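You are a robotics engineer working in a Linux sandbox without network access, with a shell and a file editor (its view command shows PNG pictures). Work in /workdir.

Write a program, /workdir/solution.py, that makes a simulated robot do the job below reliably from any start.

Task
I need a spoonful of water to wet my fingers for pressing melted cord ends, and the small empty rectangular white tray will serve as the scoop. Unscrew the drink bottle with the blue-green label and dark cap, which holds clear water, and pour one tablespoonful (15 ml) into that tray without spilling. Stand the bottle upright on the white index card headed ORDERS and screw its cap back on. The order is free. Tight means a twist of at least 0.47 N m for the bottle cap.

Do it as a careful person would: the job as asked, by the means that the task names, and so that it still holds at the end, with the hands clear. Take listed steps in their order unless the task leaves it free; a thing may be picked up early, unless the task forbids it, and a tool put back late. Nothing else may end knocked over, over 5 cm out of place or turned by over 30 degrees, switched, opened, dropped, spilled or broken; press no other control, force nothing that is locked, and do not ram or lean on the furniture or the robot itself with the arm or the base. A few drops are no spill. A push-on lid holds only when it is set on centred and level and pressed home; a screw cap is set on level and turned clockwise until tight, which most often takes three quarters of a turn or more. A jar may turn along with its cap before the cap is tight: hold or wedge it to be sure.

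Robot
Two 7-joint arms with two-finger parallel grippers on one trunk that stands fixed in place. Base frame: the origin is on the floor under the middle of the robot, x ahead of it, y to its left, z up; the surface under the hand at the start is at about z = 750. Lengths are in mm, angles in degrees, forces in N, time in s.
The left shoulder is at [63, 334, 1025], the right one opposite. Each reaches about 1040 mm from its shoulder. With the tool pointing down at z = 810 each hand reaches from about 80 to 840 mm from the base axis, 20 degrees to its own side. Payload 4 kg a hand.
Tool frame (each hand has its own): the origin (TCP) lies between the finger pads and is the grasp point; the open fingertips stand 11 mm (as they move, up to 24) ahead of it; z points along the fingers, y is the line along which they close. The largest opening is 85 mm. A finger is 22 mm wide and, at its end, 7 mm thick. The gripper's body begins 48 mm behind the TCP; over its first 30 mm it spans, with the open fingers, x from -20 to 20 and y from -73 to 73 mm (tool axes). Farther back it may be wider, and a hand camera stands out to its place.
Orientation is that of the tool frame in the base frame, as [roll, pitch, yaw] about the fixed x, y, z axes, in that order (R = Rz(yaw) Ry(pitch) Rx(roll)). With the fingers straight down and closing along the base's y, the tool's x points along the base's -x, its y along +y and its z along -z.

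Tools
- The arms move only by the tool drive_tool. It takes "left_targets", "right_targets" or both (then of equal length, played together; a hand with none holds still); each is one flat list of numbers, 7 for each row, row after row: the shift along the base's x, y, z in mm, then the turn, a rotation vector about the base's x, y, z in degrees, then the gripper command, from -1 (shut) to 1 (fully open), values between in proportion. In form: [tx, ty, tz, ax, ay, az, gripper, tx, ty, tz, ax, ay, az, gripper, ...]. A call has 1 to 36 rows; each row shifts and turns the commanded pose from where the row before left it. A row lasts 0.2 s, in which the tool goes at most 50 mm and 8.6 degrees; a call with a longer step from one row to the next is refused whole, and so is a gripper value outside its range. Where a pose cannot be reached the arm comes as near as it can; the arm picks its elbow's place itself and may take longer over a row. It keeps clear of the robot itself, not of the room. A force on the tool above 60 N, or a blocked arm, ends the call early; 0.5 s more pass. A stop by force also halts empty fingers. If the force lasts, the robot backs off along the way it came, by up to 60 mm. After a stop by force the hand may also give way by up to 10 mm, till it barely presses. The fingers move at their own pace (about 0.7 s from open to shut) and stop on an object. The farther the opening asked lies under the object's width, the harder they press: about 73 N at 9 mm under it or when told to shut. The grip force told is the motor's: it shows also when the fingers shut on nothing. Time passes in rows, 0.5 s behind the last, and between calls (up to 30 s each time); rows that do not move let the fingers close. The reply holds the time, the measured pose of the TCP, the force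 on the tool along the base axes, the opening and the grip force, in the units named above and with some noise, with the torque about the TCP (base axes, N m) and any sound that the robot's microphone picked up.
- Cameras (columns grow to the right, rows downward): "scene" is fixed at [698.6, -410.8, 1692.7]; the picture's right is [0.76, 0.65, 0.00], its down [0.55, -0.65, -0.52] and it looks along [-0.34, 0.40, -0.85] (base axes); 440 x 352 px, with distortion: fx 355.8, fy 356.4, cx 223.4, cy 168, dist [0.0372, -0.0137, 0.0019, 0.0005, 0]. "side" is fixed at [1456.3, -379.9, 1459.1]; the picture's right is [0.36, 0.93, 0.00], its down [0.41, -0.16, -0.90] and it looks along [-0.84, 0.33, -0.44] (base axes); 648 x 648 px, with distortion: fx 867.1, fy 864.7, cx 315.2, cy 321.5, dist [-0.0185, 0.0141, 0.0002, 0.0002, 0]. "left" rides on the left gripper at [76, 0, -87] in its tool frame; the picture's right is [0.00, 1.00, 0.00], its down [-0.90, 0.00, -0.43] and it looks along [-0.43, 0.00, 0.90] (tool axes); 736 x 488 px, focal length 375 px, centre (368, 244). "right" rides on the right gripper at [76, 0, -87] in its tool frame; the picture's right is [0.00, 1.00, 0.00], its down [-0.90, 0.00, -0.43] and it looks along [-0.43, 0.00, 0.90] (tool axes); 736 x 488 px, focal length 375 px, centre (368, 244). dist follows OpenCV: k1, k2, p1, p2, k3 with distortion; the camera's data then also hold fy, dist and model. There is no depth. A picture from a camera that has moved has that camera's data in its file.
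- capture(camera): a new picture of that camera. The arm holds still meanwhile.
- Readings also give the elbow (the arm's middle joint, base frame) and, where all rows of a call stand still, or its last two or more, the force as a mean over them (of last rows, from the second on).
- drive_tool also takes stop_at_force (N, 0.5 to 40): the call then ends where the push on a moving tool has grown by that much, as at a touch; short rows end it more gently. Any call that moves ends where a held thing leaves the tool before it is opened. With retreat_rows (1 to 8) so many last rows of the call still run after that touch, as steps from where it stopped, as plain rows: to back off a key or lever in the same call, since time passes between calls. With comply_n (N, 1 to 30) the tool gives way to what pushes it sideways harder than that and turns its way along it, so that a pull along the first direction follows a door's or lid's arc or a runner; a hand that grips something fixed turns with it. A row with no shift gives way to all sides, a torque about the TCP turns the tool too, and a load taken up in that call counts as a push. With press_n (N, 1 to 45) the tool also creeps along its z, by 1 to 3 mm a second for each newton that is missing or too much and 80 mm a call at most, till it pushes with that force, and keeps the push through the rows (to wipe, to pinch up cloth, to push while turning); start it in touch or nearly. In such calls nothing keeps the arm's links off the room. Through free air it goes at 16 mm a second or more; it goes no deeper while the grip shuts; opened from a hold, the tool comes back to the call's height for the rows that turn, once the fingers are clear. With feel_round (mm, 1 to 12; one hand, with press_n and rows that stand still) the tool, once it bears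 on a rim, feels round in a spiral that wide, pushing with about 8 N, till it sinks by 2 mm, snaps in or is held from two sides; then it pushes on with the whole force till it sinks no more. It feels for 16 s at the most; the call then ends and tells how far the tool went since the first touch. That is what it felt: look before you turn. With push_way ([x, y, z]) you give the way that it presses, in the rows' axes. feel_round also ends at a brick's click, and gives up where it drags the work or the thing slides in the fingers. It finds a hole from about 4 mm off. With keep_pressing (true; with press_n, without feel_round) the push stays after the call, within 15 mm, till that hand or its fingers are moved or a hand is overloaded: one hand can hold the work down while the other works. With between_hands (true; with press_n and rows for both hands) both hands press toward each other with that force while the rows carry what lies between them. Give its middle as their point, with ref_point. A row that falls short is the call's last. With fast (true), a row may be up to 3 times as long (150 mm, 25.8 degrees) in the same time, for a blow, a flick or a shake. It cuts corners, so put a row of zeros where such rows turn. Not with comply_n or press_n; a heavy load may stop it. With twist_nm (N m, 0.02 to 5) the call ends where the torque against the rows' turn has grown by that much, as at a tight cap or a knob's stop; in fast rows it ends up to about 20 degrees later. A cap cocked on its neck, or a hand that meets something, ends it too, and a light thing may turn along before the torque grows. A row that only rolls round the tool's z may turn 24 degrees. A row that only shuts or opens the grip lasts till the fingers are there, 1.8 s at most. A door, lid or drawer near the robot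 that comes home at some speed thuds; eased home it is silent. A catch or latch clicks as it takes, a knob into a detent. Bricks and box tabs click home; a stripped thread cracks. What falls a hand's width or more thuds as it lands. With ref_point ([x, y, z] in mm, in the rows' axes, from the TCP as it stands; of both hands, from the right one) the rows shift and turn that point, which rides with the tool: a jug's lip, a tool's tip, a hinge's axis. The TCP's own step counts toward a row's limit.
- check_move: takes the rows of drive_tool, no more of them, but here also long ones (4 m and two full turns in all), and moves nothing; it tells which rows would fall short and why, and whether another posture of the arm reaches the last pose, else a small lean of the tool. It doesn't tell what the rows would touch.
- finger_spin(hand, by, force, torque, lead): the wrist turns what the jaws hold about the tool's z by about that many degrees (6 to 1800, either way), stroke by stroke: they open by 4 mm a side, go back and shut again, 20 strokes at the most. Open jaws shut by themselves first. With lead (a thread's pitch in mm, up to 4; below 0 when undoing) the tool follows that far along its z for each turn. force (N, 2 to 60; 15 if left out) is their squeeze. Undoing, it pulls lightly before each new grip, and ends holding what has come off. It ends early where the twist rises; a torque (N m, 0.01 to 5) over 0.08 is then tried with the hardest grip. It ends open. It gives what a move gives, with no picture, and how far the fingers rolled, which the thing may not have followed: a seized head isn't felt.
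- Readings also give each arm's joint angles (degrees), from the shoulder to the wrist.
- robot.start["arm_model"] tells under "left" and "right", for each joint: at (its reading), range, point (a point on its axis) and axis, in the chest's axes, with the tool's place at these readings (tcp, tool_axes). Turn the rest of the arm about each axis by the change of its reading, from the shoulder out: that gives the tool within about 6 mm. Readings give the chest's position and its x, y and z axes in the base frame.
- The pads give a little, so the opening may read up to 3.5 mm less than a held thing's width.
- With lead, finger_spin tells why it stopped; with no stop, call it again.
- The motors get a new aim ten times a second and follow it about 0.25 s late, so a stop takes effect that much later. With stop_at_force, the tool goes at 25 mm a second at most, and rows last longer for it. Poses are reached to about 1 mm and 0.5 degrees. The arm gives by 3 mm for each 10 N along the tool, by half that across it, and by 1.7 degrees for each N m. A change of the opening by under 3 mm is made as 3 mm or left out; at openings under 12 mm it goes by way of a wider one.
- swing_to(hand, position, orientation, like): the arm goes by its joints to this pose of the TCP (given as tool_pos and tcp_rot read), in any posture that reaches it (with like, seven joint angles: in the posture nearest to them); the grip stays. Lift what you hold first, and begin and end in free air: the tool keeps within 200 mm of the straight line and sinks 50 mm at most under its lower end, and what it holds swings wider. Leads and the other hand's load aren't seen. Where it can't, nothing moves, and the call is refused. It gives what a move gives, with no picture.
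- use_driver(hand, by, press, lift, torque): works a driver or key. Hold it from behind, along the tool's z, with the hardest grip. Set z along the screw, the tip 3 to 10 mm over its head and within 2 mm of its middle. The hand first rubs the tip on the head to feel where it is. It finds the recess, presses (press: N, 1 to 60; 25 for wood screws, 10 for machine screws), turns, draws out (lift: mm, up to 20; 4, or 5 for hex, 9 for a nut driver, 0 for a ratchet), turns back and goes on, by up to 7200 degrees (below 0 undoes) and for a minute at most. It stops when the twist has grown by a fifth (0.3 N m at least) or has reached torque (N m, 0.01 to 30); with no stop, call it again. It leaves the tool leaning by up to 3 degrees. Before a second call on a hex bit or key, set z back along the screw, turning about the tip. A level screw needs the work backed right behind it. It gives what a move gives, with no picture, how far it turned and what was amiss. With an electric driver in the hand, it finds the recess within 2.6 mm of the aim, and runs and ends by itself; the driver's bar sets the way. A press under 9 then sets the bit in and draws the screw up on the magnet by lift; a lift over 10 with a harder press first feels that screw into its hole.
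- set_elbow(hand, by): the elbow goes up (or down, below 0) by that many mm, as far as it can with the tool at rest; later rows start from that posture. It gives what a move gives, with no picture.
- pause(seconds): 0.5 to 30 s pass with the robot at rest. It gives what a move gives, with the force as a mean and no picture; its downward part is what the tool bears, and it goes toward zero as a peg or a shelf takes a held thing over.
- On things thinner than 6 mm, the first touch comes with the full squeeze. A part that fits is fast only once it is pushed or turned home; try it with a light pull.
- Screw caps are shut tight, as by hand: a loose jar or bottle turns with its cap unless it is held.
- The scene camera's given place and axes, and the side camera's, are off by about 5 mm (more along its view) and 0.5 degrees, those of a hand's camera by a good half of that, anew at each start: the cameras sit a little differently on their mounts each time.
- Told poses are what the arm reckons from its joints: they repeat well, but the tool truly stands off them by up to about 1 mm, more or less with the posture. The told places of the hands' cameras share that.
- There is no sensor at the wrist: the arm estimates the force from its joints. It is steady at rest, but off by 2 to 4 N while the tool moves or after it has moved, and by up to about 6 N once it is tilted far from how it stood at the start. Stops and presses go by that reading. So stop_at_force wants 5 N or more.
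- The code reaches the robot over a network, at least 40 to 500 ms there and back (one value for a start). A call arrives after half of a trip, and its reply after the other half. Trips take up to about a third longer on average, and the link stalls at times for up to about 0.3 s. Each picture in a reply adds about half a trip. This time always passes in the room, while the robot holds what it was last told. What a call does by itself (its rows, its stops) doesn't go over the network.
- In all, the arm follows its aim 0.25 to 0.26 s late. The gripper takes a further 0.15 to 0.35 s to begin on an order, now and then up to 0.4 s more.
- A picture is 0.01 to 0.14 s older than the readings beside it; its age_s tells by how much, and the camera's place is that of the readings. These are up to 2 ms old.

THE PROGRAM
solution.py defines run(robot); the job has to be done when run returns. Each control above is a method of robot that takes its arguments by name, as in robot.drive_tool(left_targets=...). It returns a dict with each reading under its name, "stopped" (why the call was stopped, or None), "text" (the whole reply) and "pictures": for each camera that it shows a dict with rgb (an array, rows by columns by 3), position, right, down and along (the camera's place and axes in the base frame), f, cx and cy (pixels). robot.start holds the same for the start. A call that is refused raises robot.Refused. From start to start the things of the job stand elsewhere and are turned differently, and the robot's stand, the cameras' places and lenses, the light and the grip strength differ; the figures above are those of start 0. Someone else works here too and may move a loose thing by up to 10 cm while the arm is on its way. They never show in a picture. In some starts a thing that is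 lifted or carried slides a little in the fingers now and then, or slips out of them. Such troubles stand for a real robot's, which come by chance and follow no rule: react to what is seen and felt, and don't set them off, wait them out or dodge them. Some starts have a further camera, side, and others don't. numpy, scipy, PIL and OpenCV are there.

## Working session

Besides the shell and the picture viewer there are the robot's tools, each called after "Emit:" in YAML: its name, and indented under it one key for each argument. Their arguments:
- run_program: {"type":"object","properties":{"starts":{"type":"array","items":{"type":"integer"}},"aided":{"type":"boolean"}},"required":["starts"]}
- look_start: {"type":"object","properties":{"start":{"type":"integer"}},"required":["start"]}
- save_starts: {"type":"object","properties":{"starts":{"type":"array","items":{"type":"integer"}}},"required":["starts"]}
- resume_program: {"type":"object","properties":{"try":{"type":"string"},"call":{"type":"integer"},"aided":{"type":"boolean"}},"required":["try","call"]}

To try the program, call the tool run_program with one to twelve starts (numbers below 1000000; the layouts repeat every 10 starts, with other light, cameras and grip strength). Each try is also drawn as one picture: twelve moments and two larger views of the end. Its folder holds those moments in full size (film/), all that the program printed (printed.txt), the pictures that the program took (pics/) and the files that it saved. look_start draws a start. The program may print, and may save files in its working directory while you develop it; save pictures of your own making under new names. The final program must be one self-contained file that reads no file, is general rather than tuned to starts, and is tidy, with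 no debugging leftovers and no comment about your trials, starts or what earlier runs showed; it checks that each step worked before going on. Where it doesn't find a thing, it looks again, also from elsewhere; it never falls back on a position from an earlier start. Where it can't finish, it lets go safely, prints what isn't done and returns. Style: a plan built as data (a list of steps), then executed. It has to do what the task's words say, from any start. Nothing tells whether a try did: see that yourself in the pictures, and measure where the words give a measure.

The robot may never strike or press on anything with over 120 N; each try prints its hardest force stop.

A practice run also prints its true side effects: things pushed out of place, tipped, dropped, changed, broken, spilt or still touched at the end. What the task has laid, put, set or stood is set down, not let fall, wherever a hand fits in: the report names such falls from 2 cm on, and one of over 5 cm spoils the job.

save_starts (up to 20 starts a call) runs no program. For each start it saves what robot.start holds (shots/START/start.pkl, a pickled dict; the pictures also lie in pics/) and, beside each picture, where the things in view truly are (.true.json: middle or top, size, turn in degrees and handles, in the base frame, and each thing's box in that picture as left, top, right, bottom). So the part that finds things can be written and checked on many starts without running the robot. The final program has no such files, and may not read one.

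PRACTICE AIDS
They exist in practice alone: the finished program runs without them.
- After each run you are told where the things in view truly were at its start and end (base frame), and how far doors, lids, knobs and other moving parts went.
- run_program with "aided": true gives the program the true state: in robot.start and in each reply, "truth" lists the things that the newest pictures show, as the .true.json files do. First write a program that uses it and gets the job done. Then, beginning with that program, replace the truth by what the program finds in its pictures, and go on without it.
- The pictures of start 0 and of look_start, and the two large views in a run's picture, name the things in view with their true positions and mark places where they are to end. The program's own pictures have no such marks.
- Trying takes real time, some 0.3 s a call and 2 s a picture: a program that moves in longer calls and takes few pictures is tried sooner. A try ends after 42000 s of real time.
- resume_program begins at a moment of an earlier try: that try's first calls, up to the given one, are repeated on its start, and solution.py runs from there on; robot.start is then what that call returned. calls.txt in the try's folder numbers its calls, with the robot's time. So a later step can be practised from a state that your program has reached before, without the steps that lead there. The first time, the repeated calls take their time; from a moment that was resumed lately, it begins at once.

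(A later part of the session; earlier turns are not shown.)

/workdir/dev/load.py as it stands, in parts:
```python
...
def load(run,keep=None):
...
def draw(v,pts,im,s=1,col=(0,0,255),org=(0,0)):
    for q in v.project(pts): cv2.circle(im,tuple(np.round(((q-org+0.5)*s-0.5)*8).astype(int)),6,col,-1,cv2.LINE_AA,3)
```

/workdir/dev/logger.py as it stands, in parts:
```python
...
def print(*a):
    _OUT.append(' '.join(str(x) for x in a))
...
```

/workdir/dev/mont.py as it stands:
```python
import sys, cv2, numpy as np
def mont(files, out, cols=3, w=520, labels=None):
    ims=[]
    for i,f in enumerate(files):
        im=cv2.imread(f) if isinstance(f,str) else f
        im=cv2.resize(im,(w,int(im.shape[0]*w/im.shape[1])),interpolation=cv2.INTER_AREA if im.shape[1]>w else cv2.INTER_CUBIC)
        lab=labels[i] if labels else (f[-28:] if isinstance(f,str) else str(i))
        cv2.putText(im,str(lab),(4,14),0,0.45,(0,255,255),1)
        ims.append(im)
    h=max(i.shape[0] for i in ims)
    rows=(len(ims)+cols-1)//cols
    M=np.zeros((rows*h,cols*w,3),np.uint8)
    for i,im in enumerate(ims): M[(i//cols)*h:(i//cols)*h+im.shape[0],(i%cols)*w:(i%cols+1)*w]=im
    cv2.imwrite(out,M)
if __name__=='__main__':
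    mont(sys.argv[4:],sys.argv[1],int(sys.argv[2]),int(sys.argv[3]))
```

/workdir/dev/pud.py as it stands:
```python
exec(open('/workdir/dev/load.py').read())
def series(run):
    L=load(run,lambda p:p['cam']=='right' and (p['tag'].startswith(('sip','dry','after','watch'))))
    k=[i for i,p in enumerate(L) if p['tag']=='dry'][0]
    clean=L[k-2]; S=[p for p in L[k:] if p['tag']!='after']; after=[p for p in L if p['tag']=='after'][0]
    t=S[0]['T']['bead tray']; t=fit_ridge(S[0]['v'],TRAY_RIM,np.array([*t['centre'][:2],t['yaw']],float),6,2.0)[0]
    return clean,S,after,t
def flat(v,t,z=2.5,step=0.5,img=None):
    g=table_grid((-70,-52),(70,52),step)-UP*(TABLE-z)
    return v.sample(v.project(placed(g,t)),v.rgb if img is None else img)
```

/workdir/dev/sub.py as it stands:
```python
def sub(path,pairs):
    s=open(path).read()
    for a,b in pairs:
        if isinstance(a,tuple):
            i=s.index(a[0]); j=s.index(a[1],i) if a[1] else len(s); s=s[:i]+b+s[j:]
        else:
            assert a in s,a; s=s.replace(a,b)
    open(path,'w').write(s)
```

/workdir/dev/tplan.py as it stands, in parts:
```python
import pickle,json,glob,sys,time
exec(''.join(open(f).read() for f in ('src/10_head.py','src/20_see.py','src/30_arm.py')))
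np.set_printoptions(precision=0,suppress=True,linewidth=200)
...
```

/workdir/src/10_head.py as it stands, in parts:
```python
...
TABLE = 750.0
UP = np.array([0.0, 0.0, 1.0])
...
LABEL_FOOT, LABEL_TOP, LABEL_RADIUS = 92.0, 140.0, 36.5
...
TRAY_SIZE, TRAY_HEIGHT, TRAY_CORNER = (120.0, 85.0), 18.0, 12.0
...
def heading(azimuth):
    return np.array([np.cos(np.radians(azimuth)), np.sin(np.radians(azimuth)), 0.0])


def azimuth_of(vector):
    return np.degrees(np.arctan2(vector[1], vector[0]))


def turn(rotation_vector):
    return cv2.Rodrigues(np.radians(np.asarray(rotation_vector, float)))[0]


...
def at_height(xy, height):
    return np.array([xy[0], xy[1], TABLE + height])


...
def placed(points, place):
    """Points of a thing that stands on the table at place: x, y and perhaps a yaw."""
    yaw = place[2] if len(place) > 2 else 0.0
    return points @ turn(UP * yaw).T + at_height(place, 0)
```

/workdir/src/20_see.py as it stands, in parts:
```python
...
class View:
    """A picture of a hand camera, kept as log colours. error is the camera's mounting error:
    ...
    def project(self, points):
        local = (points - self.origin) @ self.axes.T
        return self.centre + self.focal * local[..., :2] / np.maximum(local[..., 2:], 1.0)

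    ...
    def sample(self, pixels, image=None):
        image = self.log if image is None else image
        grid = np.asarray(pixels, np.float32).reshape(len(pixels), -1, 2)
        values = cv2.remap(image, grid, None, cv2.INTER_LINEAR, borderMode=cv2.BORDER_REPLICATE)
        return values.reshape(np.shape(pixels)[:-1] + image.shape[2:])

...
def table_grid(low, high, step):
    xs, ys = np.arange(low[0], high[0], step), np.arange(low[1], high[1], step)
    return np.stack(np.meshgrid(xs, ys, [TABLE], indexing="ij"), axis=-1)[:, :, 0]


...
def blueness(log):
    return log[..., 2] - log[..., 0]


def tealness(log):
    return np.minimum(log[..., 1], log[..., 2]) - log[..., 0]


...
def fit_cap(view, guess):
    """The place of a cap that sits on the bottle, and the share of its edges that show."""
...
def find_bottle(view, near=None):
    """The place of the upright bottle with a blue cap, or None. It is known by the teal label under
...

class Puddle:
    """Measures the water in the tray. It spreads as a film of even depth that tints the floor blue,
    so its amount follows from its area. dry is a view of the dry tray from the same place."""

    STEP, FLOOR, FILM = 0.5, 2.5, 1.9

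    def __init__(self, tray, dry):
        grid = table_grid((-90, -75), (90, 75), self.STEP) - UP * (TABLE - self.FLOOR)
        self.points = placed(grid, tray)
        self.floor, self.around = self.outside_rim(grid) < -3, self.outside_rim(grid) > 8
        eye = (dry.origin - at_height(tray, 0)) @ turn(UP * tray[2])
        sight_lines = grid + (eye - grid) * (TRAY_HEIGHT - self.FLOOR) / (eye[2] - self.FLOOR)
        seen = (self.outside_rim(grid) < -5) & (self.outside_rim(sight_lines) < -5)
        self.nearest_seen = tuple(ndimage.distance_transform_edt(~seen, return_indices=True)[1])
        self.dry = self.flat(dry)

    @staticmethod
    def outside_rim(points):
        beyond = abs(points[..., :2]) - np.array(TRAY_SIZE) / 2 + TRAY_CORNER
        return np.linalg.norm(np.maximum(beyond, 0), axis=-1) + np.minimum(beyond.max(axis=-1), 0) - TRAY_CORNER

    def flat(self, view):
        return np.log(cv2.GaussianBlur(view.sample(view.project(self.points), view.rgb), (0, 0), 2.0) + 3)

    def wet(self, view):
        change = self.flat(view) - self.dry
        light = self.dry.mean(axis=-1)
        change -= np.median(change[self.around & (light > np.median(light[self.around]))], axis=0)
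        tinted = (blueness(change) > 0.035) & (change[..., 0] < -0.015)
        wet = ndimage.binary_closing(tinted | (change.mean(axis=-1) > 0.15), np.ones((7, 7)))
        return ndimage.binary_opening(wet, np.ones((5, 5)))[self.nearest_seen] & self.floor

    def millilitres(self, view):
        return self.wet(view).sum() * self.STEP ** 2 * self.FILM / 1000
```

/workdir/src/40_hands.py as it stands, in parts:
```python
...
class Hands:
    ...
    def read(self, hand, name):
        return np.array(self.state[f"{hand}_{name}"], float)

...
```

View /workdir/tmp/a.png

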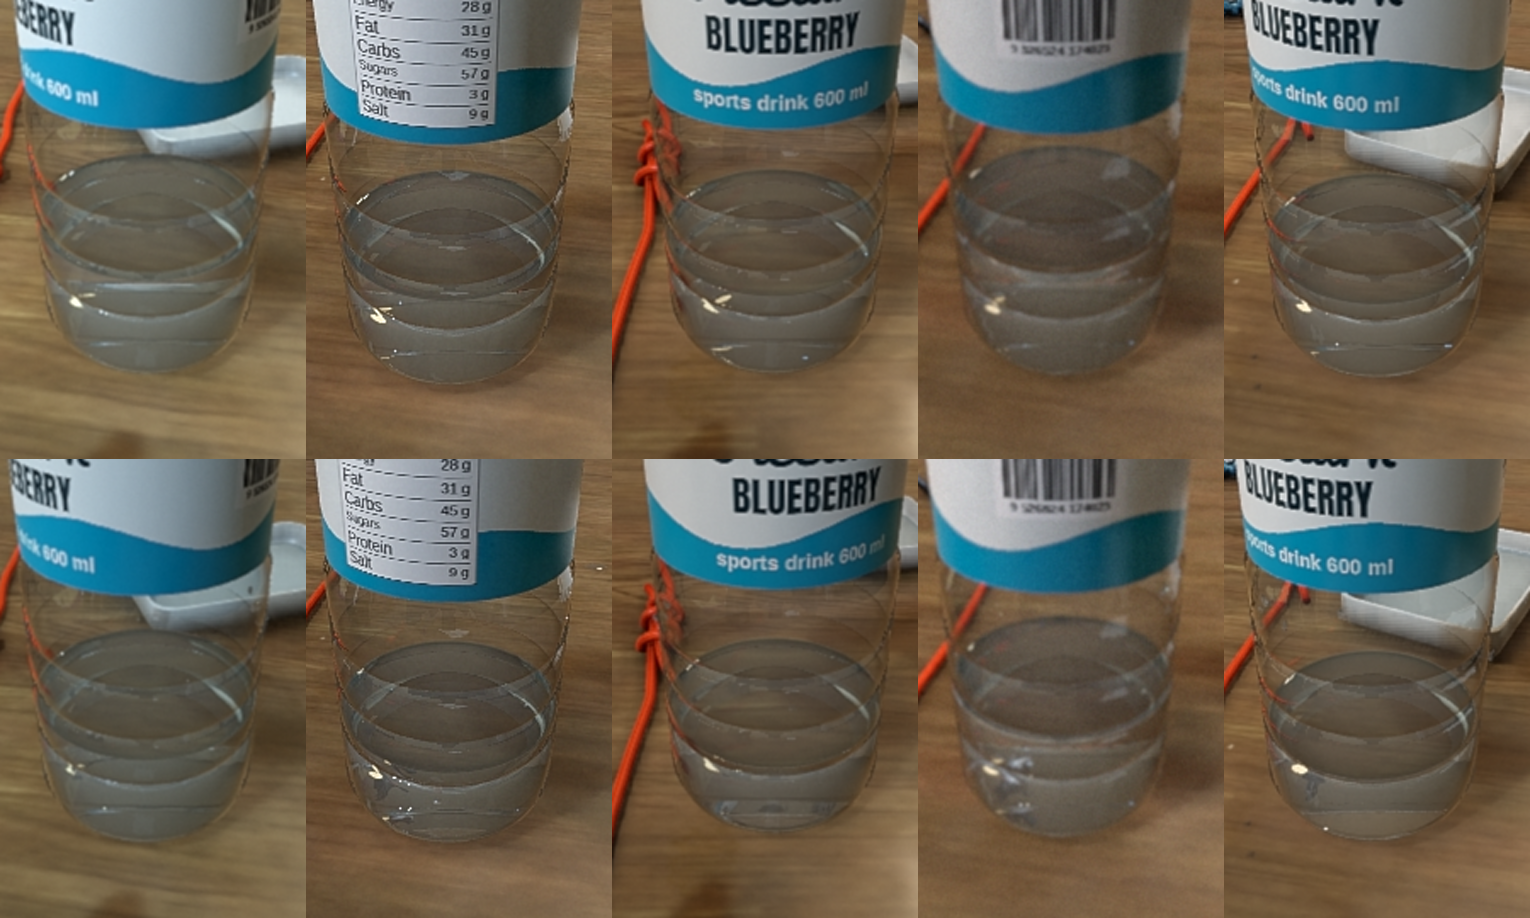

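```bash
cd /workdir && cat > dev/lev.py <<'E'
exec(open('/workdir/dev/load.py').read())
def level_views(s,run='010'):
    f='/workdir/tmp/lv%s_%s.pkl'%(run,s)
    L=load(run+'_start%s'%s,lambda p:p['tag'].startswith('level') and p['cam']=='left'); out=[]
    for p in L:
        if 'sports drink bottle' not in p['T'] or abs(p['pose']['left'][0][2]-830)>10: continue
        b=np.array(p['T']['sports drink bottle']['centre'][:2]); d=np.linalg.norm(p['pose']['left'][0][:2]-b)
        if d>40: out.append((p['tag'],int(round(d,-1)),b,p['v']))
    return sorted(out,key=lambda o:o[:2])
E
cat > tmp/a.py <<'E'
exec(open('/workdir/dev/lev.py').read())
T=[]
for s in sys.argv[1:]:
    row=[]
    for tag,d,b,v in level_views(s):
        if d>120: continue
        az=azimuth_of(at_height(b,0)-v.origin)
        arc=np.array([34*heading(az+a) for a in np.arange(-100,100,1.0)])
        hs=np.arange(64,28,-0.2)
        im=v.sample(v.project(at_height(b,0)+arc[None]+hs[:,None,None]*UP),v.rgb)
        im=np.clip((im-im.mean((0,1)))*2.5+120,0,255).astype(np.uint8).copy()
        for h in (30,40,50,60): im[int((64-h)/0.2),:8]=255
        row.append(im)
    T.append(np.vstack(row))
cv2.imwrite('tmp/a.png',np.hstack(T)[...,::-1])
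E
python3 tmp/a.py 69 64 61 60 63 66 68
```

```text
(no output)
```

View /workdir/tmp/a.png

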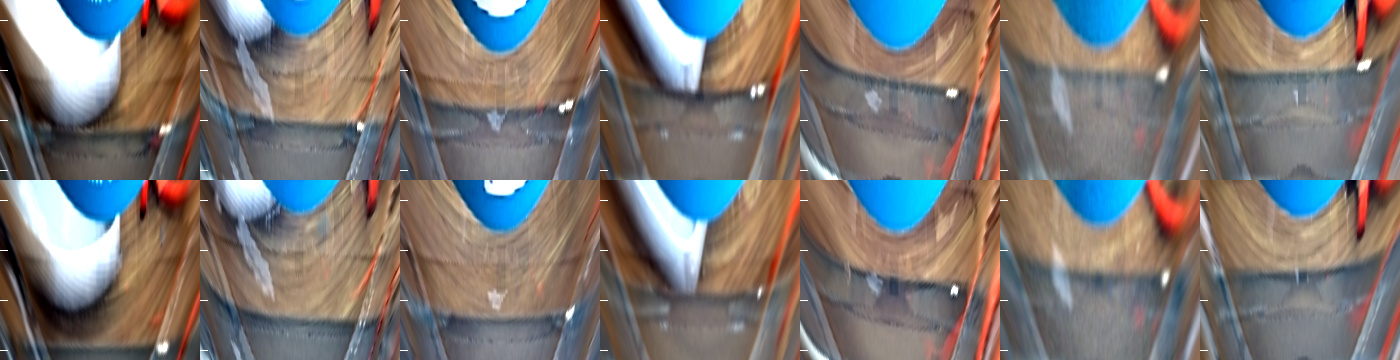

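```bash
cd /workdir && cat > dev/newlevel.py <<'E'
def fit_arc(view, arc, values, quality, reaches):
    """Adjust values till the points arc(values) lie on an edge across which quality rises downward
    in the picture. Returns the values and the share of the points that have such an edge."""
    values = np.array(values, float)
    for reach in reaches:
        pixels = view.project(arc(values))
        normals = np.gradient(pixels, axis=0) @ [[0, 1], [-1, 0]]
        normals *= np.sign(normals[:, 1].sum()) / np.linalg.norm(normals, axis=1)[:, None]
        offsets = np.arange(-reach - 1, reach + 1.1, 0.25)
        profile = quality(view.sample(pixels[:, None] + normals[:, None] * offsets[:, None]))
        steps = ndimage.uniform_filter1d(profile[:, 8:] - profile[:, :-8], 3, axis=0)
        offsets, height = offsets[4:-4], steps.max(axis=1)
        peak = np.clip(steps - 0.6 * height[:, None], 0, None) * (abs(offsets - offsets[steps.argmax(axis=1), None]) <= 2)
        gaps = (peak @ offsets) / (peak.sum(axis=1) + 1e-9)
        usable = height > 0.05
        slopes = np.column_stack([np.sum((view.project(arc(values + e)) - pixels) * normals, axis=1)
                                  for e in np.eye(len(values))])
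        change = np.zeros(len(values))
        for scale in (reach, reach / 2, reach / 4, 0.4, 0.4):
            weight = usable / np.sqrt(1 + ((gaps - slopes @ change) / scale) ** 2)
            change = np.linalg.lstsq(slopes * weight[:, None], gaps * weight, rcond=1e-3)[0]
        values += change
    return values, float(np.mean(usable & (abs(gaps - slopes @ change) < 0.8)))


def wateriness(log):
    return blueness(log) - 0.5 * log[..., 0]


def water_level(view, guess):
    """The height of the water in the standing bottle, from a view of its side, or None. The label's
    lower edge gives the bottle's place, and the far edge of the water the height."""
    away = azimuth_of(at_height(guess, 0) - view.origin)
    far = np.array([heading(away + a) for a in np.arange(-70, 71, 2.0)])
    place, label = fit_arc(view, lambda xy: at_height(xy, LABEL_FOOT) - LABEL_RADIUS * far, guess,
                           lambda log: -tealness(log), (10, 4, 2))

    def edge(values):
        return at_height(place, values[0]) + values[1] * far

    heights = np.arange(20, 64, 0.25)
    profile = wateriness(view.sample(view.project(np.array([edge([h, 35]) for h in heights]))))
    rises = -ndimage.gaussian_filter1d(profile, 3, axis=0, order=1)
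    height = heights[np.argmax(np.percentile(rises, 30, axis=1))]
    (height, radius), water = fit_arc(view, edge, [height, 35], wateriness, (3, 2, 2))
    return height, radius, place, label, water
E
cat > tmp/a.py <<'E'
exec(open('/workdir/dev/lev.py').read()); exec(open('/workdir/dev/newlevel.py').read())
for s in sys.argv[1:]:
    o=''
    for tag,d,b,v in level_views(s):
        h,r,p,l,w=water_level(v,b+[1.5,-1.5])
        a=heading(azimuth_of(at_height(b,0)-v.origin))[:2]
        o+='| %s h%.2f r%.2f d%.1f %.2f %.2f '%(tag[-1],h,r,(p-b)@a,l,w)
    print(s,o)
E
python3 tmp/a.py 69 64 62 65 67 61 60 63 66 68
```

```text
69 | 0 h33.28 r38.17 d3.0 0.99 0.69 | 0 h33.45 r38.07 d3.8 1.00 0.59 | 1 h27.48 r36.05 d3.1 0.99 0.92 | 1 h26.92 r36.58 d3.7 1.00 0.65 
64 | 0 h33.82 r38.20 d5.6 0.92 0.76 | 0 h34.80 r35.17 d8.7 0.96 0.63 | 1 h31.72 r35.52 d6.3 0.90 0.77 | 1 h31.47 r34.44 d9.3 0.94 0.75 
62 | 0 h35.20 r37.87 d3.4 0.92 0.93 | 0 h36.21 r35.90 d5.7 0.93 0.76 | 1 h32.85 r38.30 d3.6 0.99 0.90 | 1 h33.28 r37.39 d4.9 0.99 0.82 
65 | 0 h35.60 r37.66 d3.9 0.83 0.86 | 0 h36.69 r35.58 d5.4 0.97 0.69 | 1 h30.70 r38.00 d4.3 0.89 0.86 | 1 h28.89 r41.07 d6.1 1.00 0.73 
67 | 0 h36.18 r38.66 d5.0 0.79 0.94 | 0 h35.65 r39.58 d7.6 0.92 0.92 
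61 | 0 h38.89 r37.65 d2.2 0.94 0.90 | 0 h39.02 r37.25 d4.0 0.93 0.92 | 1 h32.96 r37.84 d1.9 0.97 0.94 | 1 h32.70 r38.14 d3.3 0.92 0.93 
60 | 0 h40.99 r38.05 d4.4 0.94 0.68 | 0 h40.73 r38.28 d6.6 1.00 0.59 | 1 h36.47 r38.14 d4.1 0.93 0.82 | 1 h36.66 r37.26 d6.2 1.00 0.70 
63 | 0 h48.50 r34.92 d-1.4 0.97 0.79 | 0 h48.17 r34.47 d1.5 1.00 0.75 | 1 h43.17 r37.91 d-1.6 0.97 0.85 | 1 h43.12 r37.72 d0.1 1.00 0.85 
66 | 0 h47.30 r37.10 d1.8 0.87 0.85 | 0 h47.38 r36.50 d3.6 0.94 0.89 | 1 h42.48 r37.30 d2.0 0.83 1.00 | 1 h42.07 r37.81 d3.2 0.89 0.85 
68 | 0 h48.22 r35.39 d1.7 0.89 0.89 | 0 h47.21 r36.59 d3.8 1.00 0.94 | 1 h43.23 r37.04 d1.8 0.90 1.00 | 1 h42.89 r37.39 d2.6 1.00 0.96 
```

```bash
cd /workdir && cat > tmp/a.py <<'E'
exec(open('/workdir/dev/lev.py').read())
T=[]
for s,k in (('61',0),('68',0),('68',2)):
    tag,d,b,v=level_views(s)[k]
    c=v.project(at_height(b,42)).astype(int); z=4
    im=v.rgb[c[1]-62:c[1]+62,c[0]-62:c[0]+62]; im=np.clip((im-im.mean())*2.2+125,0,255).astype(np.uint8)
    im=cv2.resize(im,None,fx=z,fy=z,interpolation=cv2.INTER_CUBIC)[...,::-1].copy()
    az=azimuth_of(at_height(b,0)-v.origin)
    for h in range(10,90,10):
        draw(v,np.array([at_height(b,h)+39*heading(az+sg*100) for sg in(1,-1)]),im,z,(0,0,255) if h!=50 else (0,255,0),c-62)
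    T.append(im)
cv2.imwrite('tmp/a.png',np.hstack(T))
E
python3 tmp/a.py
```

```text
(no output)
```

View /workdir/tmp/a.png

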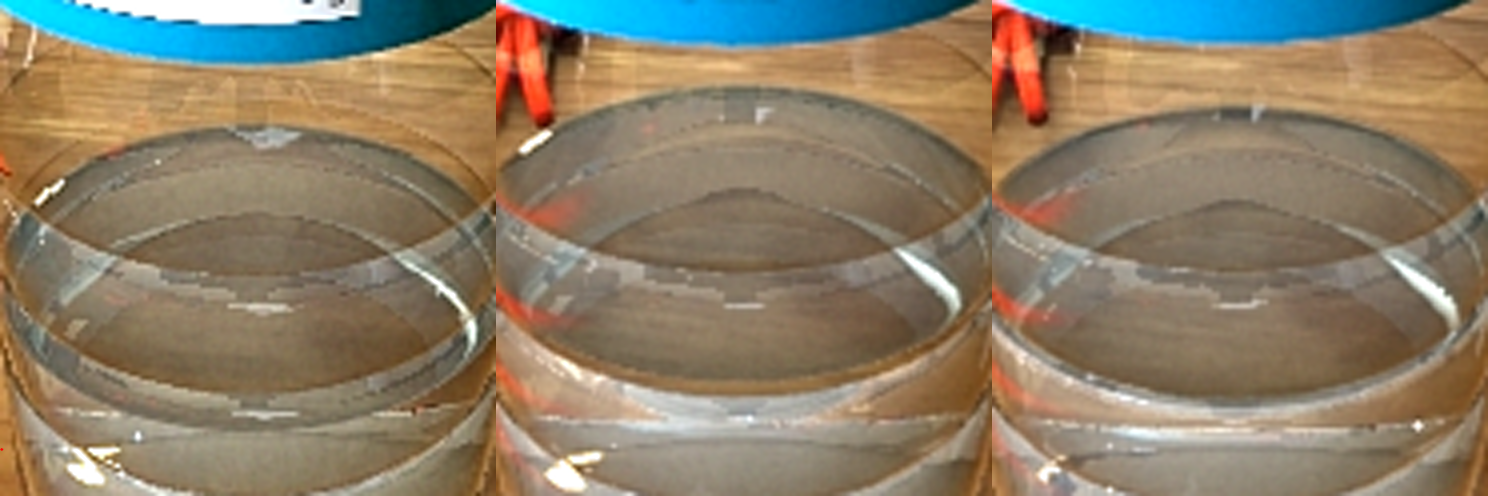

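```bash
cd /workdir && cat > tmp/a.py <<'E'
exec(open('/workdir/dev/lev.py').read()); exec(open('/workdir/dev/newlevel.py').read())
import os
if os.path.exists('tmp/lv010.pkl'): V=pickle.load(open('tmp/lv010.pkl','rb'))
else:
    V={s:level_views(s) for s in '69 64 62 65 67 61 60 63 66 68'.split()}
    for s in V:
        for *_,v in V[s]: v.rgb=v.rgb.astype(np.uint8); v.log=v.log.astype(np.float16)
    pickle.dump(V,open('tmp/lv010.pkl','wb'))
for s in V:
    o=''
    for tag,d,b,v in V[s]:
        v.rgb=v.rgb.astype(np.float32); v.log=v.log.astype(np.float32)
        away=azimuth_of(at_height(b,0)-v.origin); A=lambda m:np.array([heading(away+a) for a in np.arange(-m,m+1,2.0)])
        p,l=fit_arc(v,lambda q:at_height(q,94)-36.5*A(70),b,lambda g:-tealness(g),(10,4,2))
        p,l=fit_arc(v,lambda q:at_height(q,94+q[2])-36.5*A(80),[*p,0],lambda g:-tealness(g),(2,2,2))
        E=lambda q,m:at_height(p,q[0]+p[2])+q[1]*A(m)
        hs=np.arange(20,64,0.25)
        prof=wateriness(v.sample(v.project(np.array([E([h,36],60) for h in hs]))))
        h=hs[np.argmax(np.percentile(-ndimage.gaussian_filter1d(prof,3,axis=0,order=1),30,axis=1))]
        (h0,),w0=fit_arc(v,lambda q:E([q[0],36],40),[h],wateriness,(3,2,2))
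        (h,r),w=fit_arc(v,lambda q:E(q,84),[h0,36],wateriness,(2,2,2))
        o+='| %s d%4.1f z%4.1f H%.2f %.1f h%.1f r%.1f '%(tag[-1],(p[:2]-b)@heading(away)[:2],p[2],h0,w0,h,r)
    print(s,o)
E
python3 tmp/a.py
```

```text
69 | 0 d 3.6 z-2.3 H36.67 0.6 h35.8 r37.4 | 0 d 6.7 z-3.1 H36.16 0.5 h35.1 r38.3 | 1 d 2.8 z-1.8 H29.53 1.0 h29.5 r36.1 | 1 d 5.9 z-2.8 H29.07 0.7 h28.5 r36.8 
64 | 0 d 4.8 z-1.6 H37.23 1.0 h36.1 r37.8 | 0 d 5.4 z-0.7 H36.71 1.0 h36.7 r36.1 | 1 d 5.0 z-1.3 H33.52 1.0 h33.8 r35.6 | 1 d 5.7 z-0.6 H33.08 1.0 h33.1 r36.0 
62 | 0 d 4.1 z-2.4 H38.33 1.0 h37.4 r37.6 | 0 d 6.2 z-2.2 H38.09 1.0 h36.5 r39.3 | 1 d 2.8 z-1.5 H36.37 1.0 h35.7 r37.2 | 1 d 5.5 z-2.2 H35.90 1.0 h34.4 r39.0 
65 | 0 d 6.6 z-3.4 H38.44 1.0 h37.6 r37.4 | 0 d 9.0 z-3.3 H38.15 1.0 h36.4 r39.8 | 1 d 7.0 z-3.5 H33.76 0.9 h33.0 r37.2 | 1 d 9.6 z-3.4 H33.06 0.9 h31.0 r40.1 
67 | 0 d 0.2 z 0.7 H40.11 1.0 h39.4 r37.2 | 0 d 2.6 z-0.1 H39.76 1.0 h38.2 r39.2 
61 | 0 d 1.4 z-1.5 H41.94 1.0 h41.1 r37.3 | 0 d 1.3 z-1.0 H41.82 1.0 h41.3 r37.1 | 1 d 1.1 z-1.5 H36.23 1.0 h35.5 r37.1 | 1 d 0.9 z-1.1 H36.04 1.0 h35.1 r37.8 
60 | 0 d 4.4 z-2.0 H44.20 0.7 h42.9 r38.1 | 0 d 6.6 z-2.0 H43.83 0.8 h42.8 r38.0 | 1 d 3.3 z-1.6 H39.80 0.7 h38.8 r37.7 | 1 d 7.1 z-2.3 H39.17 0.6 h38.5 r37.4 
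63 | 0 d-1.4 z-2.0 H49.87 1.0 h50.0 r35.8 | 0 d 3.5 z-2.8 H49.43 1.0 h49.4 r36.2 | 1 d-2.7 z-1.4 H46.30 1.0 h45.5 r37.3 | 1 d 3.8 z-3.4 H45.73 1.0 h44.8 r38.0 
66 | 0 d 2.4 z-2.3 H49.97 1.0 h49.8 r36.3 | 0 d 4.0 z-2.2 H49.59 1.0 h49.4 r36.4 | 1 d 3.0 z-2.5 H45.24 1.0 h44.7 r36.9 | 1 d 3.7 z-2.2 H44.89 1.0 h43.8 r38.3 
68 | 0 d 0.3 z-1.3 H49.89 1.0 h50.0 r35.8 | 0 d 4.4 z-2.2 H49.45 1.0 h48.9 r37.2 | 1 d 1.1 z-1.6 H45.87 1.0 h45.6 r36.5 | 1 d 5.1 z-2.9 H45.38 1.0 h44.9 r37.2 
```

```bash
cd /workdir
cat > tmp/mk.py <<'E'
exec(open('/workdir/dev/pud.py').read())
D={}
for s in sys.argv[2:]:
    clean,S,after,t=series(sys.argv[1]+'_start'+s)
    D[s]=dict(t=t,peaks=[float(p['tag'][4:]) for p in S[1:]],pics=[{k:p[k] for k in('rgb','right','down','along','position','f','cx','cy')} for p in [clean]+S+[after]],err=pickle.load(open('runs/%s_start%s/err.pkl'%(sys.argv[1],s),'rb'))['right'])
    pickle.dump(D[s],open('tmp/pud%s.pkl'%s,'wb'))
E
python3 tmp/mk.py 010 60 61 62 63 64 65 66 67 68 69
cat >> dev/pud.py <<'E'
def cached(s):
    d=pickle.load(open('/workdir/tmp/pud%s.pkl'%s,'rb')); V=[View(p,d['err']) for p in d['pics']]
    return d['t'],d['peaks'],V[0],V[1:-1],V[-1]
E
cat > tmp/a.py <<'E'
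exec(open('/workdir/dev/pud.py').read())
np.set_printoptions(precision=3,suppress=True,linewidth=220)
for s in sys.argv[1:]:
    t,peaks,clean,S,after=cached(s); print(s)
    g=table_grid((-90,-75),(90,75),0.5)-UP*(TABLE-2.5); out=Puddle.outside_rim(g); P=placed(g,t)
    F=[cv2.GaussianBlur(v.sample(v.project(P),v.rgb),(0,0),2) for v in S]
    mid=(abs(g[...,0])<12)&(abs(g[...,1])<12); ar=out>10
    for k in (1,2,len(F)-2,len(F)-1):
        print('  dry',F[0][mid].mean(0).round(),'now',F[k][mid].mean(0).round(),'table',F[0][ar].mean(0).round(),'gain',np.median(np.log(F[k][ar]+1)-np.log(F[0][ar]+1),axis=0),'mid',np.median(np.log(F[k][mid])-np.log(F[0][mid]),axis=0))
E
python3 tmp/a.py 65 69 60 61
```

```text
65
  dry [237. 234. 227.] now [221. 218. 212.] table [141. 107.  73.] gain [-0.073 -0.075 -0.078] mid [-0.07 -0.07 -0.07]
  dry [237. 234. 227.] now [233. 230. 224.] table [141. 107.  73.] gain [-0.017 -0.017 -0.018] mid [-0.016 -0.016 -0.016]
  dry [237. 234. 227.] now [237. 240. 236.] table [141. 107.  73.] gain [0.106 0.109 0.114] mid [0.001 0.029 0.037]
  dry [237. 234. 227.] now [192. 196. 193.] table [141. 107.  73.] gain [-0.056 -0.058 -0.062] mid [-0.21  -0.173 -0.166]
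69
  dry [201. 207. 205.] now [198. 204. 202.] table [124. 100.  68.] gain [-0.016 -0.016 -0.017] mid [-0.014 -0.013 -0.014]
  dry [201. 207. 205.] now [205. 211. 209.] table [124. 100.  68.] gain [0.023 0.024 0.025] mid [0.023 0.023 0.023]
  dry [201. 207. 205.] now [181. 193. 193.] table [124. 100.  68.] gain [0.048 0.049 0.052] mid [-0.104 -0.066 -0.059]
  dry [201. 207. 205.] now [178. 190. 190.] table [124. 100.  68.] gain [0.032 0.033 0.035] mid [-0.121 -0.083 -0.077]
60
  dry [121. 124. 120.] now [127. 129. 125.] table [110.  90.  69.] gain [0.046 0.046 0.047] mid [0.046 0.046 0.044]
  dry [121. 124. 120.] now [138. 141. 136.] table [110.  90.  69.] gain [0.134 0.137 0.144] mid [0.131 0.13  0.13 ]
  dry [121. 124. 120.] now [128. 136. 135.] table [110.  90.  69.] gain [0.109 0.111 0.115] mid [0.064 0.106 0.129]
  dry [121. 124. 120.] now [127. 134. 132.] table [110.  90.  69.] gain [0.114 0.117 0.121] mid [0.03  0.058 0.065]
61
  dry [192. 187. 174.] now [199. 193. 181.] table [91. 75. 58.] gain [0.03  0.032 0.033] mid [0.032 0.034 0.035]
  dry [192. 187. 174.] now [186. 181. 169.] table [91. 75. 58.] gain [-0.043 -0.044 -0.047] mid [-0.034 -0.032 -0.03 ]
  dry [192. 187. 174.] now [154. 156. 148.] table [91. 75. 58.] gain [-0.066 -0.068 -0.074] mid [-0.219 -0.177 -0.168]
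  dry [192. 187. 174.] now [166. 167. 159.] table [91. 75. 58.] gain [-0.05  -0.051 -0.054] mid [-0.147 -0.113 -0.094]
```

```bash
cd /workdir && python3 - <<'E'
exec(open('dev/sub.py').read())
sub('src/20_see.py',[(('class Puddle:',None),'''class Puddle:
    """Finds the water in the tray by comparing a view with an earlier one from the same place."""

    FLOOR = 2.5

    def __init__(self, tray, before):
        grid = table_grid((-90, -75), (90, 75), 0.5) - UP * (TABLE - self.FLOOR)
        self.points = placed(grid, tray)
        self.floor, self.around = self.outside_rim(grid) < -4, self.outside_rim(grid) > 8
        eye = (before.origin - at_height(tray, 0)) @ turn(UP * tray[2])
        sight_lines = grid + (eye - grid) * (TRAY_HEIGHT - self.FLOOR) / (eye[2] - self.FLOOR)
        seen = (self.outside_rim(grid) < -6) & (self.outside_rim(sight_lines) < -5)
        self.nearest_seen = tuple(ndimage.distance_transform_edt(~seen, return_indices=True)[1])
        self.before = self.flat(before)

    @staticmethod
    def outside_rim(points):
        beyond = abs(points[..., :2]) - np.array(TRAY_SIZE) / 2 + TRAY_CORNER
        return np.linalg.norm(np.maximum(beyond, 0), axis=-1) + np.minimum(beyond.max(axis=-1), 0) - TRAY_CORNER

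    def flat(self, view):
        return cv2.GaussianBlur(view.sample(view.project(self.points), view.rgb), (0, 0), 2.5) + 1

    def wet(self, view):
        now = self.flat(view)
        light = self.before.mean(axis=-1)
        gain = np.median((now / self.before)[self.around & (light > np.median(light[self.around]))])
        ceiling = 252 * min(gain, 1)
        change = np.log(np.minimum(now, ceiling) / np.minimum(self.before * gain, ceiling))
        cyan = change[..., 1:].mean(axis=-1) - change[..., 0]
        wet = np.hypot(np.maximum(cyan, 0) / 0.02, change.mean(axis=-1) / 0.07) > 1
        wet = ndimage.binary_closing(ndimage.binary_opening(wet, np.ones((5, 5))), np.ones((7, 7)))
        return wet[self.nearest_seen] & self.floor

    def share(self, view):
        """The share of the floor that has become wet."""
        return self.wet(view).sum() / self.floor.sum()

''')])
E
cat > tmp/a.py <<'E'
exec(open('/workdir/dev/pud.py').read())
rows=[]; out={}
for s in sys.argv[1:]:
    t,peaks,clean,S,after=cached(s); P=Puddle(t,S[0]); sh=[P.share(v) for v in S[1:]]
    print(s,' '.join('%.2f:%.2f'%x for x in zip(peaks,sh))); out[s]=(peaks,sh)
    k=max(0,[i for i,x in enumerate(sh) if x>0.03][0]-1); T=[]
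    for v in S[1:][k:k+8]:
        im=np.clip(P.flat(v),0,255).astype(np.uint8)[...,::-1].copy()
        cv2.drawContours(im,cv2.findContours(P.wet(v).astype(np.uint8),cv2.RETR_LIST,cv2.CHAIN_APPROX_NONE)[0],-1,(0,0,255),2)
        T.append(cv2.resize(im[45:-45,50:-50].transpose(1,0,2),None,fx=0.5,fy=0.5,interpolation=cv2.INTER_AREA))
    rows.append(np.hstack(T+[T[0]*0]*(8-len(T))))
cv2.imwrite('tmp/a.png',np.vstack(rows)); pickle.dump(out,open('tmp/shares.pkl','wb'))
E
python3 tmp/a.py 60 61 62 63 64 65 66 67 68 69
```

```text
60 87.60:0.00 88.40:0.00 89.20:0.03 90.00:0.13 90.44:0.30 90.55:0.42 90.89:0.51 91.15:0.71 91.27:0.85 91.39:0.95
61 87.60:0.00 88.40:0.00 89.20:0.00 90.00:0.01 90.80:0.04 91.27:0.14 91.60:0.29 91.68:0.45 92.02:0.66 92.14:0.91 92.26:1.00 92.38:1.00 92.50:1.00
62 87.60:0.00 88.40:0.00 89.20:0.00 90.00:0.00 90.80:0.07 91.60:0.30 91.40:0.34 91.81:0.55 91.93:0.61
63 87.60:0.00 88.40:0.05 89.20:0.18 89.34:0.47 89.46:0.55 89.58:0.73 89.70:0.81 89.82:0.90
64 87.60:0.00 88.40:0.01 89.20:0.00 90.00:0.00 90.80:0.00 91.60:0.19 91.68:0.34 91.88:0.42 92.21:0.57 92.33:0.72 92.45:0.79
65 87.60:0.00 88.40:0.00 89.20:0.00 90.00:0.00 90.80:0.06 91.29:0.20 91.39:0.34 91.89:0.46 92.33:0.66 92.45:0.48 92.57:1.00
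66 87.60:0.00 88.40:0.00 89.20:0.17 89.30:0.36 89.33:0.45 89.68:0.57 89.80:0.69 89.92:0.84 90.04:1.00 90.16:1.00
67 87.60:0.00 88.40:0.00 89.20:0.00 90.00:0.00 90.80:0.13 91.10:0.22 91.55:0.42 91.61:0.53 91.94:0.74 92.06:0.91 92.18:0.99 92.30:1.00
68 87.60:0.00 88.40:0.00 89.20:0.16 89.37:0.30 89.56:0.43 89.78:0.49 90.29:0.76 90.41:0.94
69 87.60:0.00 88.40:0.00 89.20:0.00 90.00:0.00 90.80:0.00 91.60:0.11 91.96:0.21 92.37:0.41 92.85:0.69 93.22:0.89 93.34:1.00 93.46:1.00
```

View /workdir/tmp/a.png

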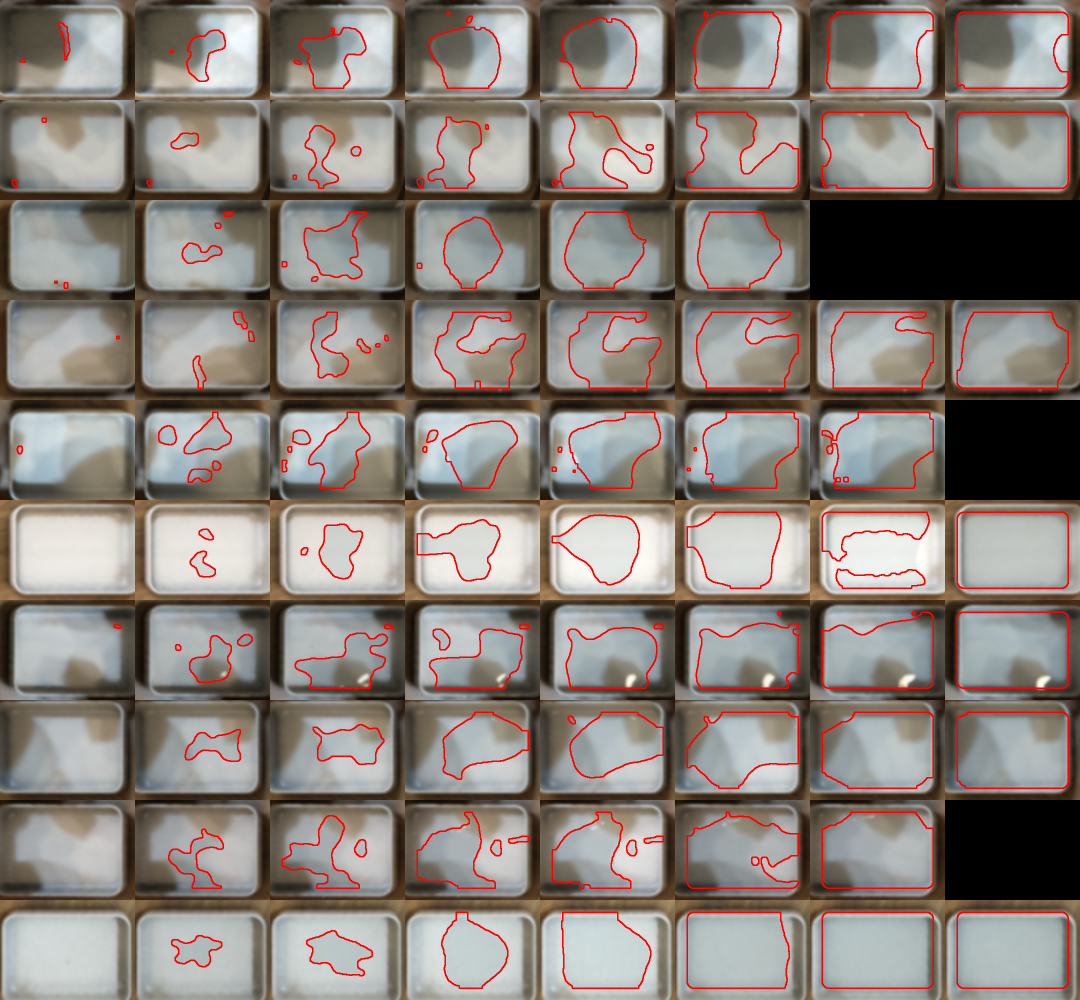

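```bash
cd /workdir && cat > tmp/fit.py <<'E'
import pickle,numpy as np
from scipy import optimize
np.set_printoptions(precision=2,suppress=True,linewidth=200)
D=pickle.load(open('tmp/shares.pkl','rb'))
H={'69':(36.5,29.4),'64':(37.1,33.45),'62':(38.35,36.28),'65':(38.45,33.57),'61':(42.0,36.25),'60':(44.15,39.62),'63':(49.8,46.17),'66':(49.93,45.21),'68':(49.82,45.77),'67':(40.1,None)}
dump={'69':25.3,'67':20.3}
K=list(D)
def vol(h,dip): return 4.05*(h+sum(dip*max(0,1-abs(h-c)/4) for c in(30.3,50.3)))
def sim(x,i,peaks):
    V=0;o=[]
    for p in peaks:
        V+=x[0]*max(p-x[7+i]-x[2]*V,0)**x[1]; o.append(V)
    return np.array(o)
def res(x,show=False):
    r=[(x[2]-0.05)/0.03,(x[6]-0.6)/0.3]
    for i,s in enumerate(K):
        peaks,sh=D[s]; sh=np.array(sh); V=sim(x,i,peaks)
        est=x[3]*sh+x[4]*sh**x[5]; ok=(sh<0.97)&(sh>0.035)
        if s=='65': ok[-2]=False
        r+=list(((est-V)/(0.4+0.06*est))[ok])
        lv=None
        if H[s][1]: lv=vol(H[s][0],x[6])-vol(H[s][1],x[6]); r.append((lv-V[-1])/0.7)
        if s in dump: r.append((dump[s]-V[-1])/0.6)
        if show: print(s,'H',H[s][0],'onset %.2f'%x[7+i],'level',lv and round(lv,1),'model',V[sh>0.035].round(1),'pud',est[sh>0.035].round(1))
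    return np.array(r)
x0=[2.5,1.2,0.05,14,4,3,0.6]+[91.3-0.18*(H[s][0]-37)-0.5 for s in K]
f=optimize.least_squares(res,x0); print(f.x[:7],f.cost); res(f.x,True)
print(np.polyfit([H[s][0] for s in K],f.x[7:],1,full=True)[:2])
E
python3 tmp/fit.py
```

```text
[ 0.    9.27  0.03 10.23  8.37  2.42  0.43] 24.674709783925724
60 H 44.15 onset 84.60 level 18.3 model [ 1.1  2.8  4.6  7.5 11.1 14.6 18.2] pud [ 1.4  3.5  5.3  6.8 11.  14.2 17. ]
61 H 42.0 onset 85.57 level 23.3 model [ 0.8  2.2  4.3  6.5  9.7 13.  16.3 19.6 23. ] pud [ 0.4  1.5  3.4  5.9  9.7 16.  18.6 18.6 18.6]
62 H 38.35 onset 85.64 level 8.4 model [0.7 2.8 4.2 6.6 9.1] pud [0.7 3.5 4.2 7.6 8.9]
63 H 49.8 onset 83.22 level 16.2 model [ 0.7  2.9  5.3  7.8 10.5 13.3 16.2] pud [ 0.5  1.9  6.2  7.6 11.3 13.4 15.8]
64 H 37.1 onset 85.89 level 14.4 model [ 1.9  3.4  5.3  8.2 11.1 14.2] pud [ 2.1  4.1  5.3  8.  11.  12.7]
65 H 38.45 onset 85.65 level 19.4 model [ 0.7  2.   3.3  6.1 10.8 15.2 19.4] pud [ 0.6  2.2  4.1  5.9  9.9  6.4 18.6]
66 H 49.93 onset 83.38 level 20.7 model [ 2.2  4.   5.7  8.4 11.3 14.2 17.2 20.2] pud [ 1.8  4.3  5.9  7.9 10.4 14.1 18.6 18.6]
67 H 40.1 onset 85.43 level None model [ 1.   2.3  4.8  7.2 10.6 14.1 17.6 21. ] pud [ 1.4  2.5  5.4  7.2 11.6 16.1 18.4 18.5]
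68 H 49.82 onset 83.53 level 17.9 model [ 1.7  3.4  5.4  7.9 12.7 17.1] pud [ 1.7  3.5  5.5  6.6 12.  16.9]
69 H 36.5 onset 86.21 level 27.4 model [ 1.1  2.5  5.1  9.7 15.9 21.3 26.2] pud [ 1.2  2.3  5.2 10.4 15.4 18.6 18.6]
(array([-0.2 , 93.61]), array([0.41]))
```

```bash
cd /workdir
python3 - <<'E'
import pickle,numpy as np
C=pickle.load(open('runs/009_start51/calls.pkl','rb'))
for n,name,k,o in C:
    if 'left_tool_pos' in o: last=o
    if 400<last['t']<432 if 'last' in dir() else 0:
        b=[(t['centre'],t['tilt']) for t in o.get('truth',[]) if t['name']=='sports drink bottle' and t['centre'][0]<800]
        print(n,name[:5],last['t'],last['left_tool_pos'],last['left_width'],last['left_gripper_force'],(o.get('stopped') or '')[:110],b[:1],[l for l in o['text'].split('\n') if 'sound' in l or 'heard' in l])
E
cat > tmp/a.py <<'E'
exec(open('/workdir/dev/pud.py').read())
T=[]
for s in '60 61 62 63 64 65 66 67 68 69'.split():
    t,peaks,clean,S,after=cached(s)
    g=table_grid((-120,-100),(120,100),0.8); P=placed(g-UP*TABLE,t)
    a,b=[cv2.GaussianBlur(v.sample(v.project(P)),(0,0),1.0) for v in (S[0],S[-1])]
    d=b-a; d-=np.median(d,axis=(0,1)); T.append(np.clip(128+500*d,0,255).astype(np.uint8))
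cv2.imwrite('tmp/a.png',np.vstack([np.hstack(T[:5]),np.hstack(T[5:])])[...,::-1])
L=load('010_start67',lambda p:p['n']>105 and p['cam']=='right' and p['tag']=='reach_for_cap')
for p in L:
    v=p['v']; c=p['T']['bottle cap']; print(p['n'],p['pose']['right'][0].round(),c['centre'],c['tilt'],find_bottle(v,np.array([501,96.])),fit_cap(v,np.array(c['centre'][:2])))
E
python3 tmp/a.py
```

```text
149 drive 400.1 [452.6, 87.9, 1052.5] 85.3 0.1  [([517.0, 46.0, 852.0], 0)] []
150 captu 400.1 [452.6, 87.9, 1052.5] 85.3 0.1  [([517.0, 46.0, 852.0], 0)] []
151 drive 402.3 [517.4, 47.0, 998.6] 62.3 0.0  [([517.0, 46.0, 852.0], 0)] []
152 captu 402.3 [517.4, 47.0, 998.6] 62.3 0.0  [([517.0, 46.0, 852.0], 0)] []
153 drive 404.8 [519.0, 45.0, 960.6] 62.3 0.0  [([517.0, 46.0, 852.0], 0)] []
154 drive 405.9 [520.0, 45.5, 961.2] 62.3 0.1  [([517.0, 46.0, 852.0], 0)] []
155 drive 407.1 [520.0, 45.5, 961.2] 62.3 0.1  [([517.0, 46.0, 852.0], 0)] []
156 drive 408.4 [519.8, 44.2, 961.2] 62.3 0.0  [([517.0, 46.0, 852.0], 0)] []
157 drive 410.4 [519.9, 44.3, 961.4] 40.9 27.6  [([517.0, 46.0, 852.0], 0)] []
158 drive 411.8 [520.1, 44.0, 979.0] 40.9 27.6  [([517.0, 45.0, 870.0], 0)] []
159 drive 416.6 [451.7, 342.0, 979.1] 40.9 27.4  [([448.0, 342.0, 870.0], 0)] []
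160 drive 419.6 [452.4, 342.3, 964.1] 40.9 26.4 stopped in row 12 (left hand): the force on the tool changed by as much as was asked; the commanded pose now l [([449.0, 342.0, 855.0], 0)] []
161 drive 421.7 [451.3, 341.7, 964.2] 62.9 0.0  [([448.0, 365.0, 857.0], 8)] []
162 drive 423.5 [452.3, 342.2, 1050.0] 62.9 0.1  [([448.0, 378.0, 854.0], 0)] []
163 drive 424.7 [410.6, 340.9, 1072.0] 62.9 0.1  [([448.0, 378.0, 854.0], 0)] []
164 captu 424.7 [410.6, 340.9, 1072.0] 62.9 0.1  [([448.0, 378.0, 854.0], 0)] []
165 drive 426.1 [447.2, 342.2, 1072.6] 62.9 0.1  [([448.0, 378.0, 854.0], 0)] []
166 captu 426.1 [447.2, 342.2, 1072.6] 62.9 0.1  [([448.0, 378.0, 854.0], 0)] []
167 drive 428.0 [407.6, 372.3, 1072.9] 62.9 0.0  [([448.0, 378.0, 854.0], 0)] []
168 captu 428.0 [407.6, 372.3, 1072.9] 62.9 0.0  [([448.0, 378.0, 854.0], 0)] []
169 drive 430.1 [447.9, 378.2, 998.8] 62.9 0.2  [([448.0, 378.0, 854.0], 0)] []
170 captu 430.1 [447.9, 378.2, 998.8] 62.9 0.2  [([448.0, 378.0, 854.0], 0)] []
120 [501.  96. 999.] [502.0, 97.0, 953.0] 0 None (array([498.72433851,  94.7845426 ]), 0.6304347826086957)
123 [ 446.   42. 1053.] [502.0, 97.0, 953.0] 0 [500.95631027  96.68257904] (array([500.95631027,  96.68257904]), 1.0)
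125 [501.  96. 999.] [502.0, 97.0, 953.0] 0 None (array([498.60681391,  94.78209996]), 0.6195652173913043)
138 [504.  92. 999.] [505.0, 92.0, 953.0] 0 None (array([501.45102155,  90.38609544]), 0.6739130434782609)
```

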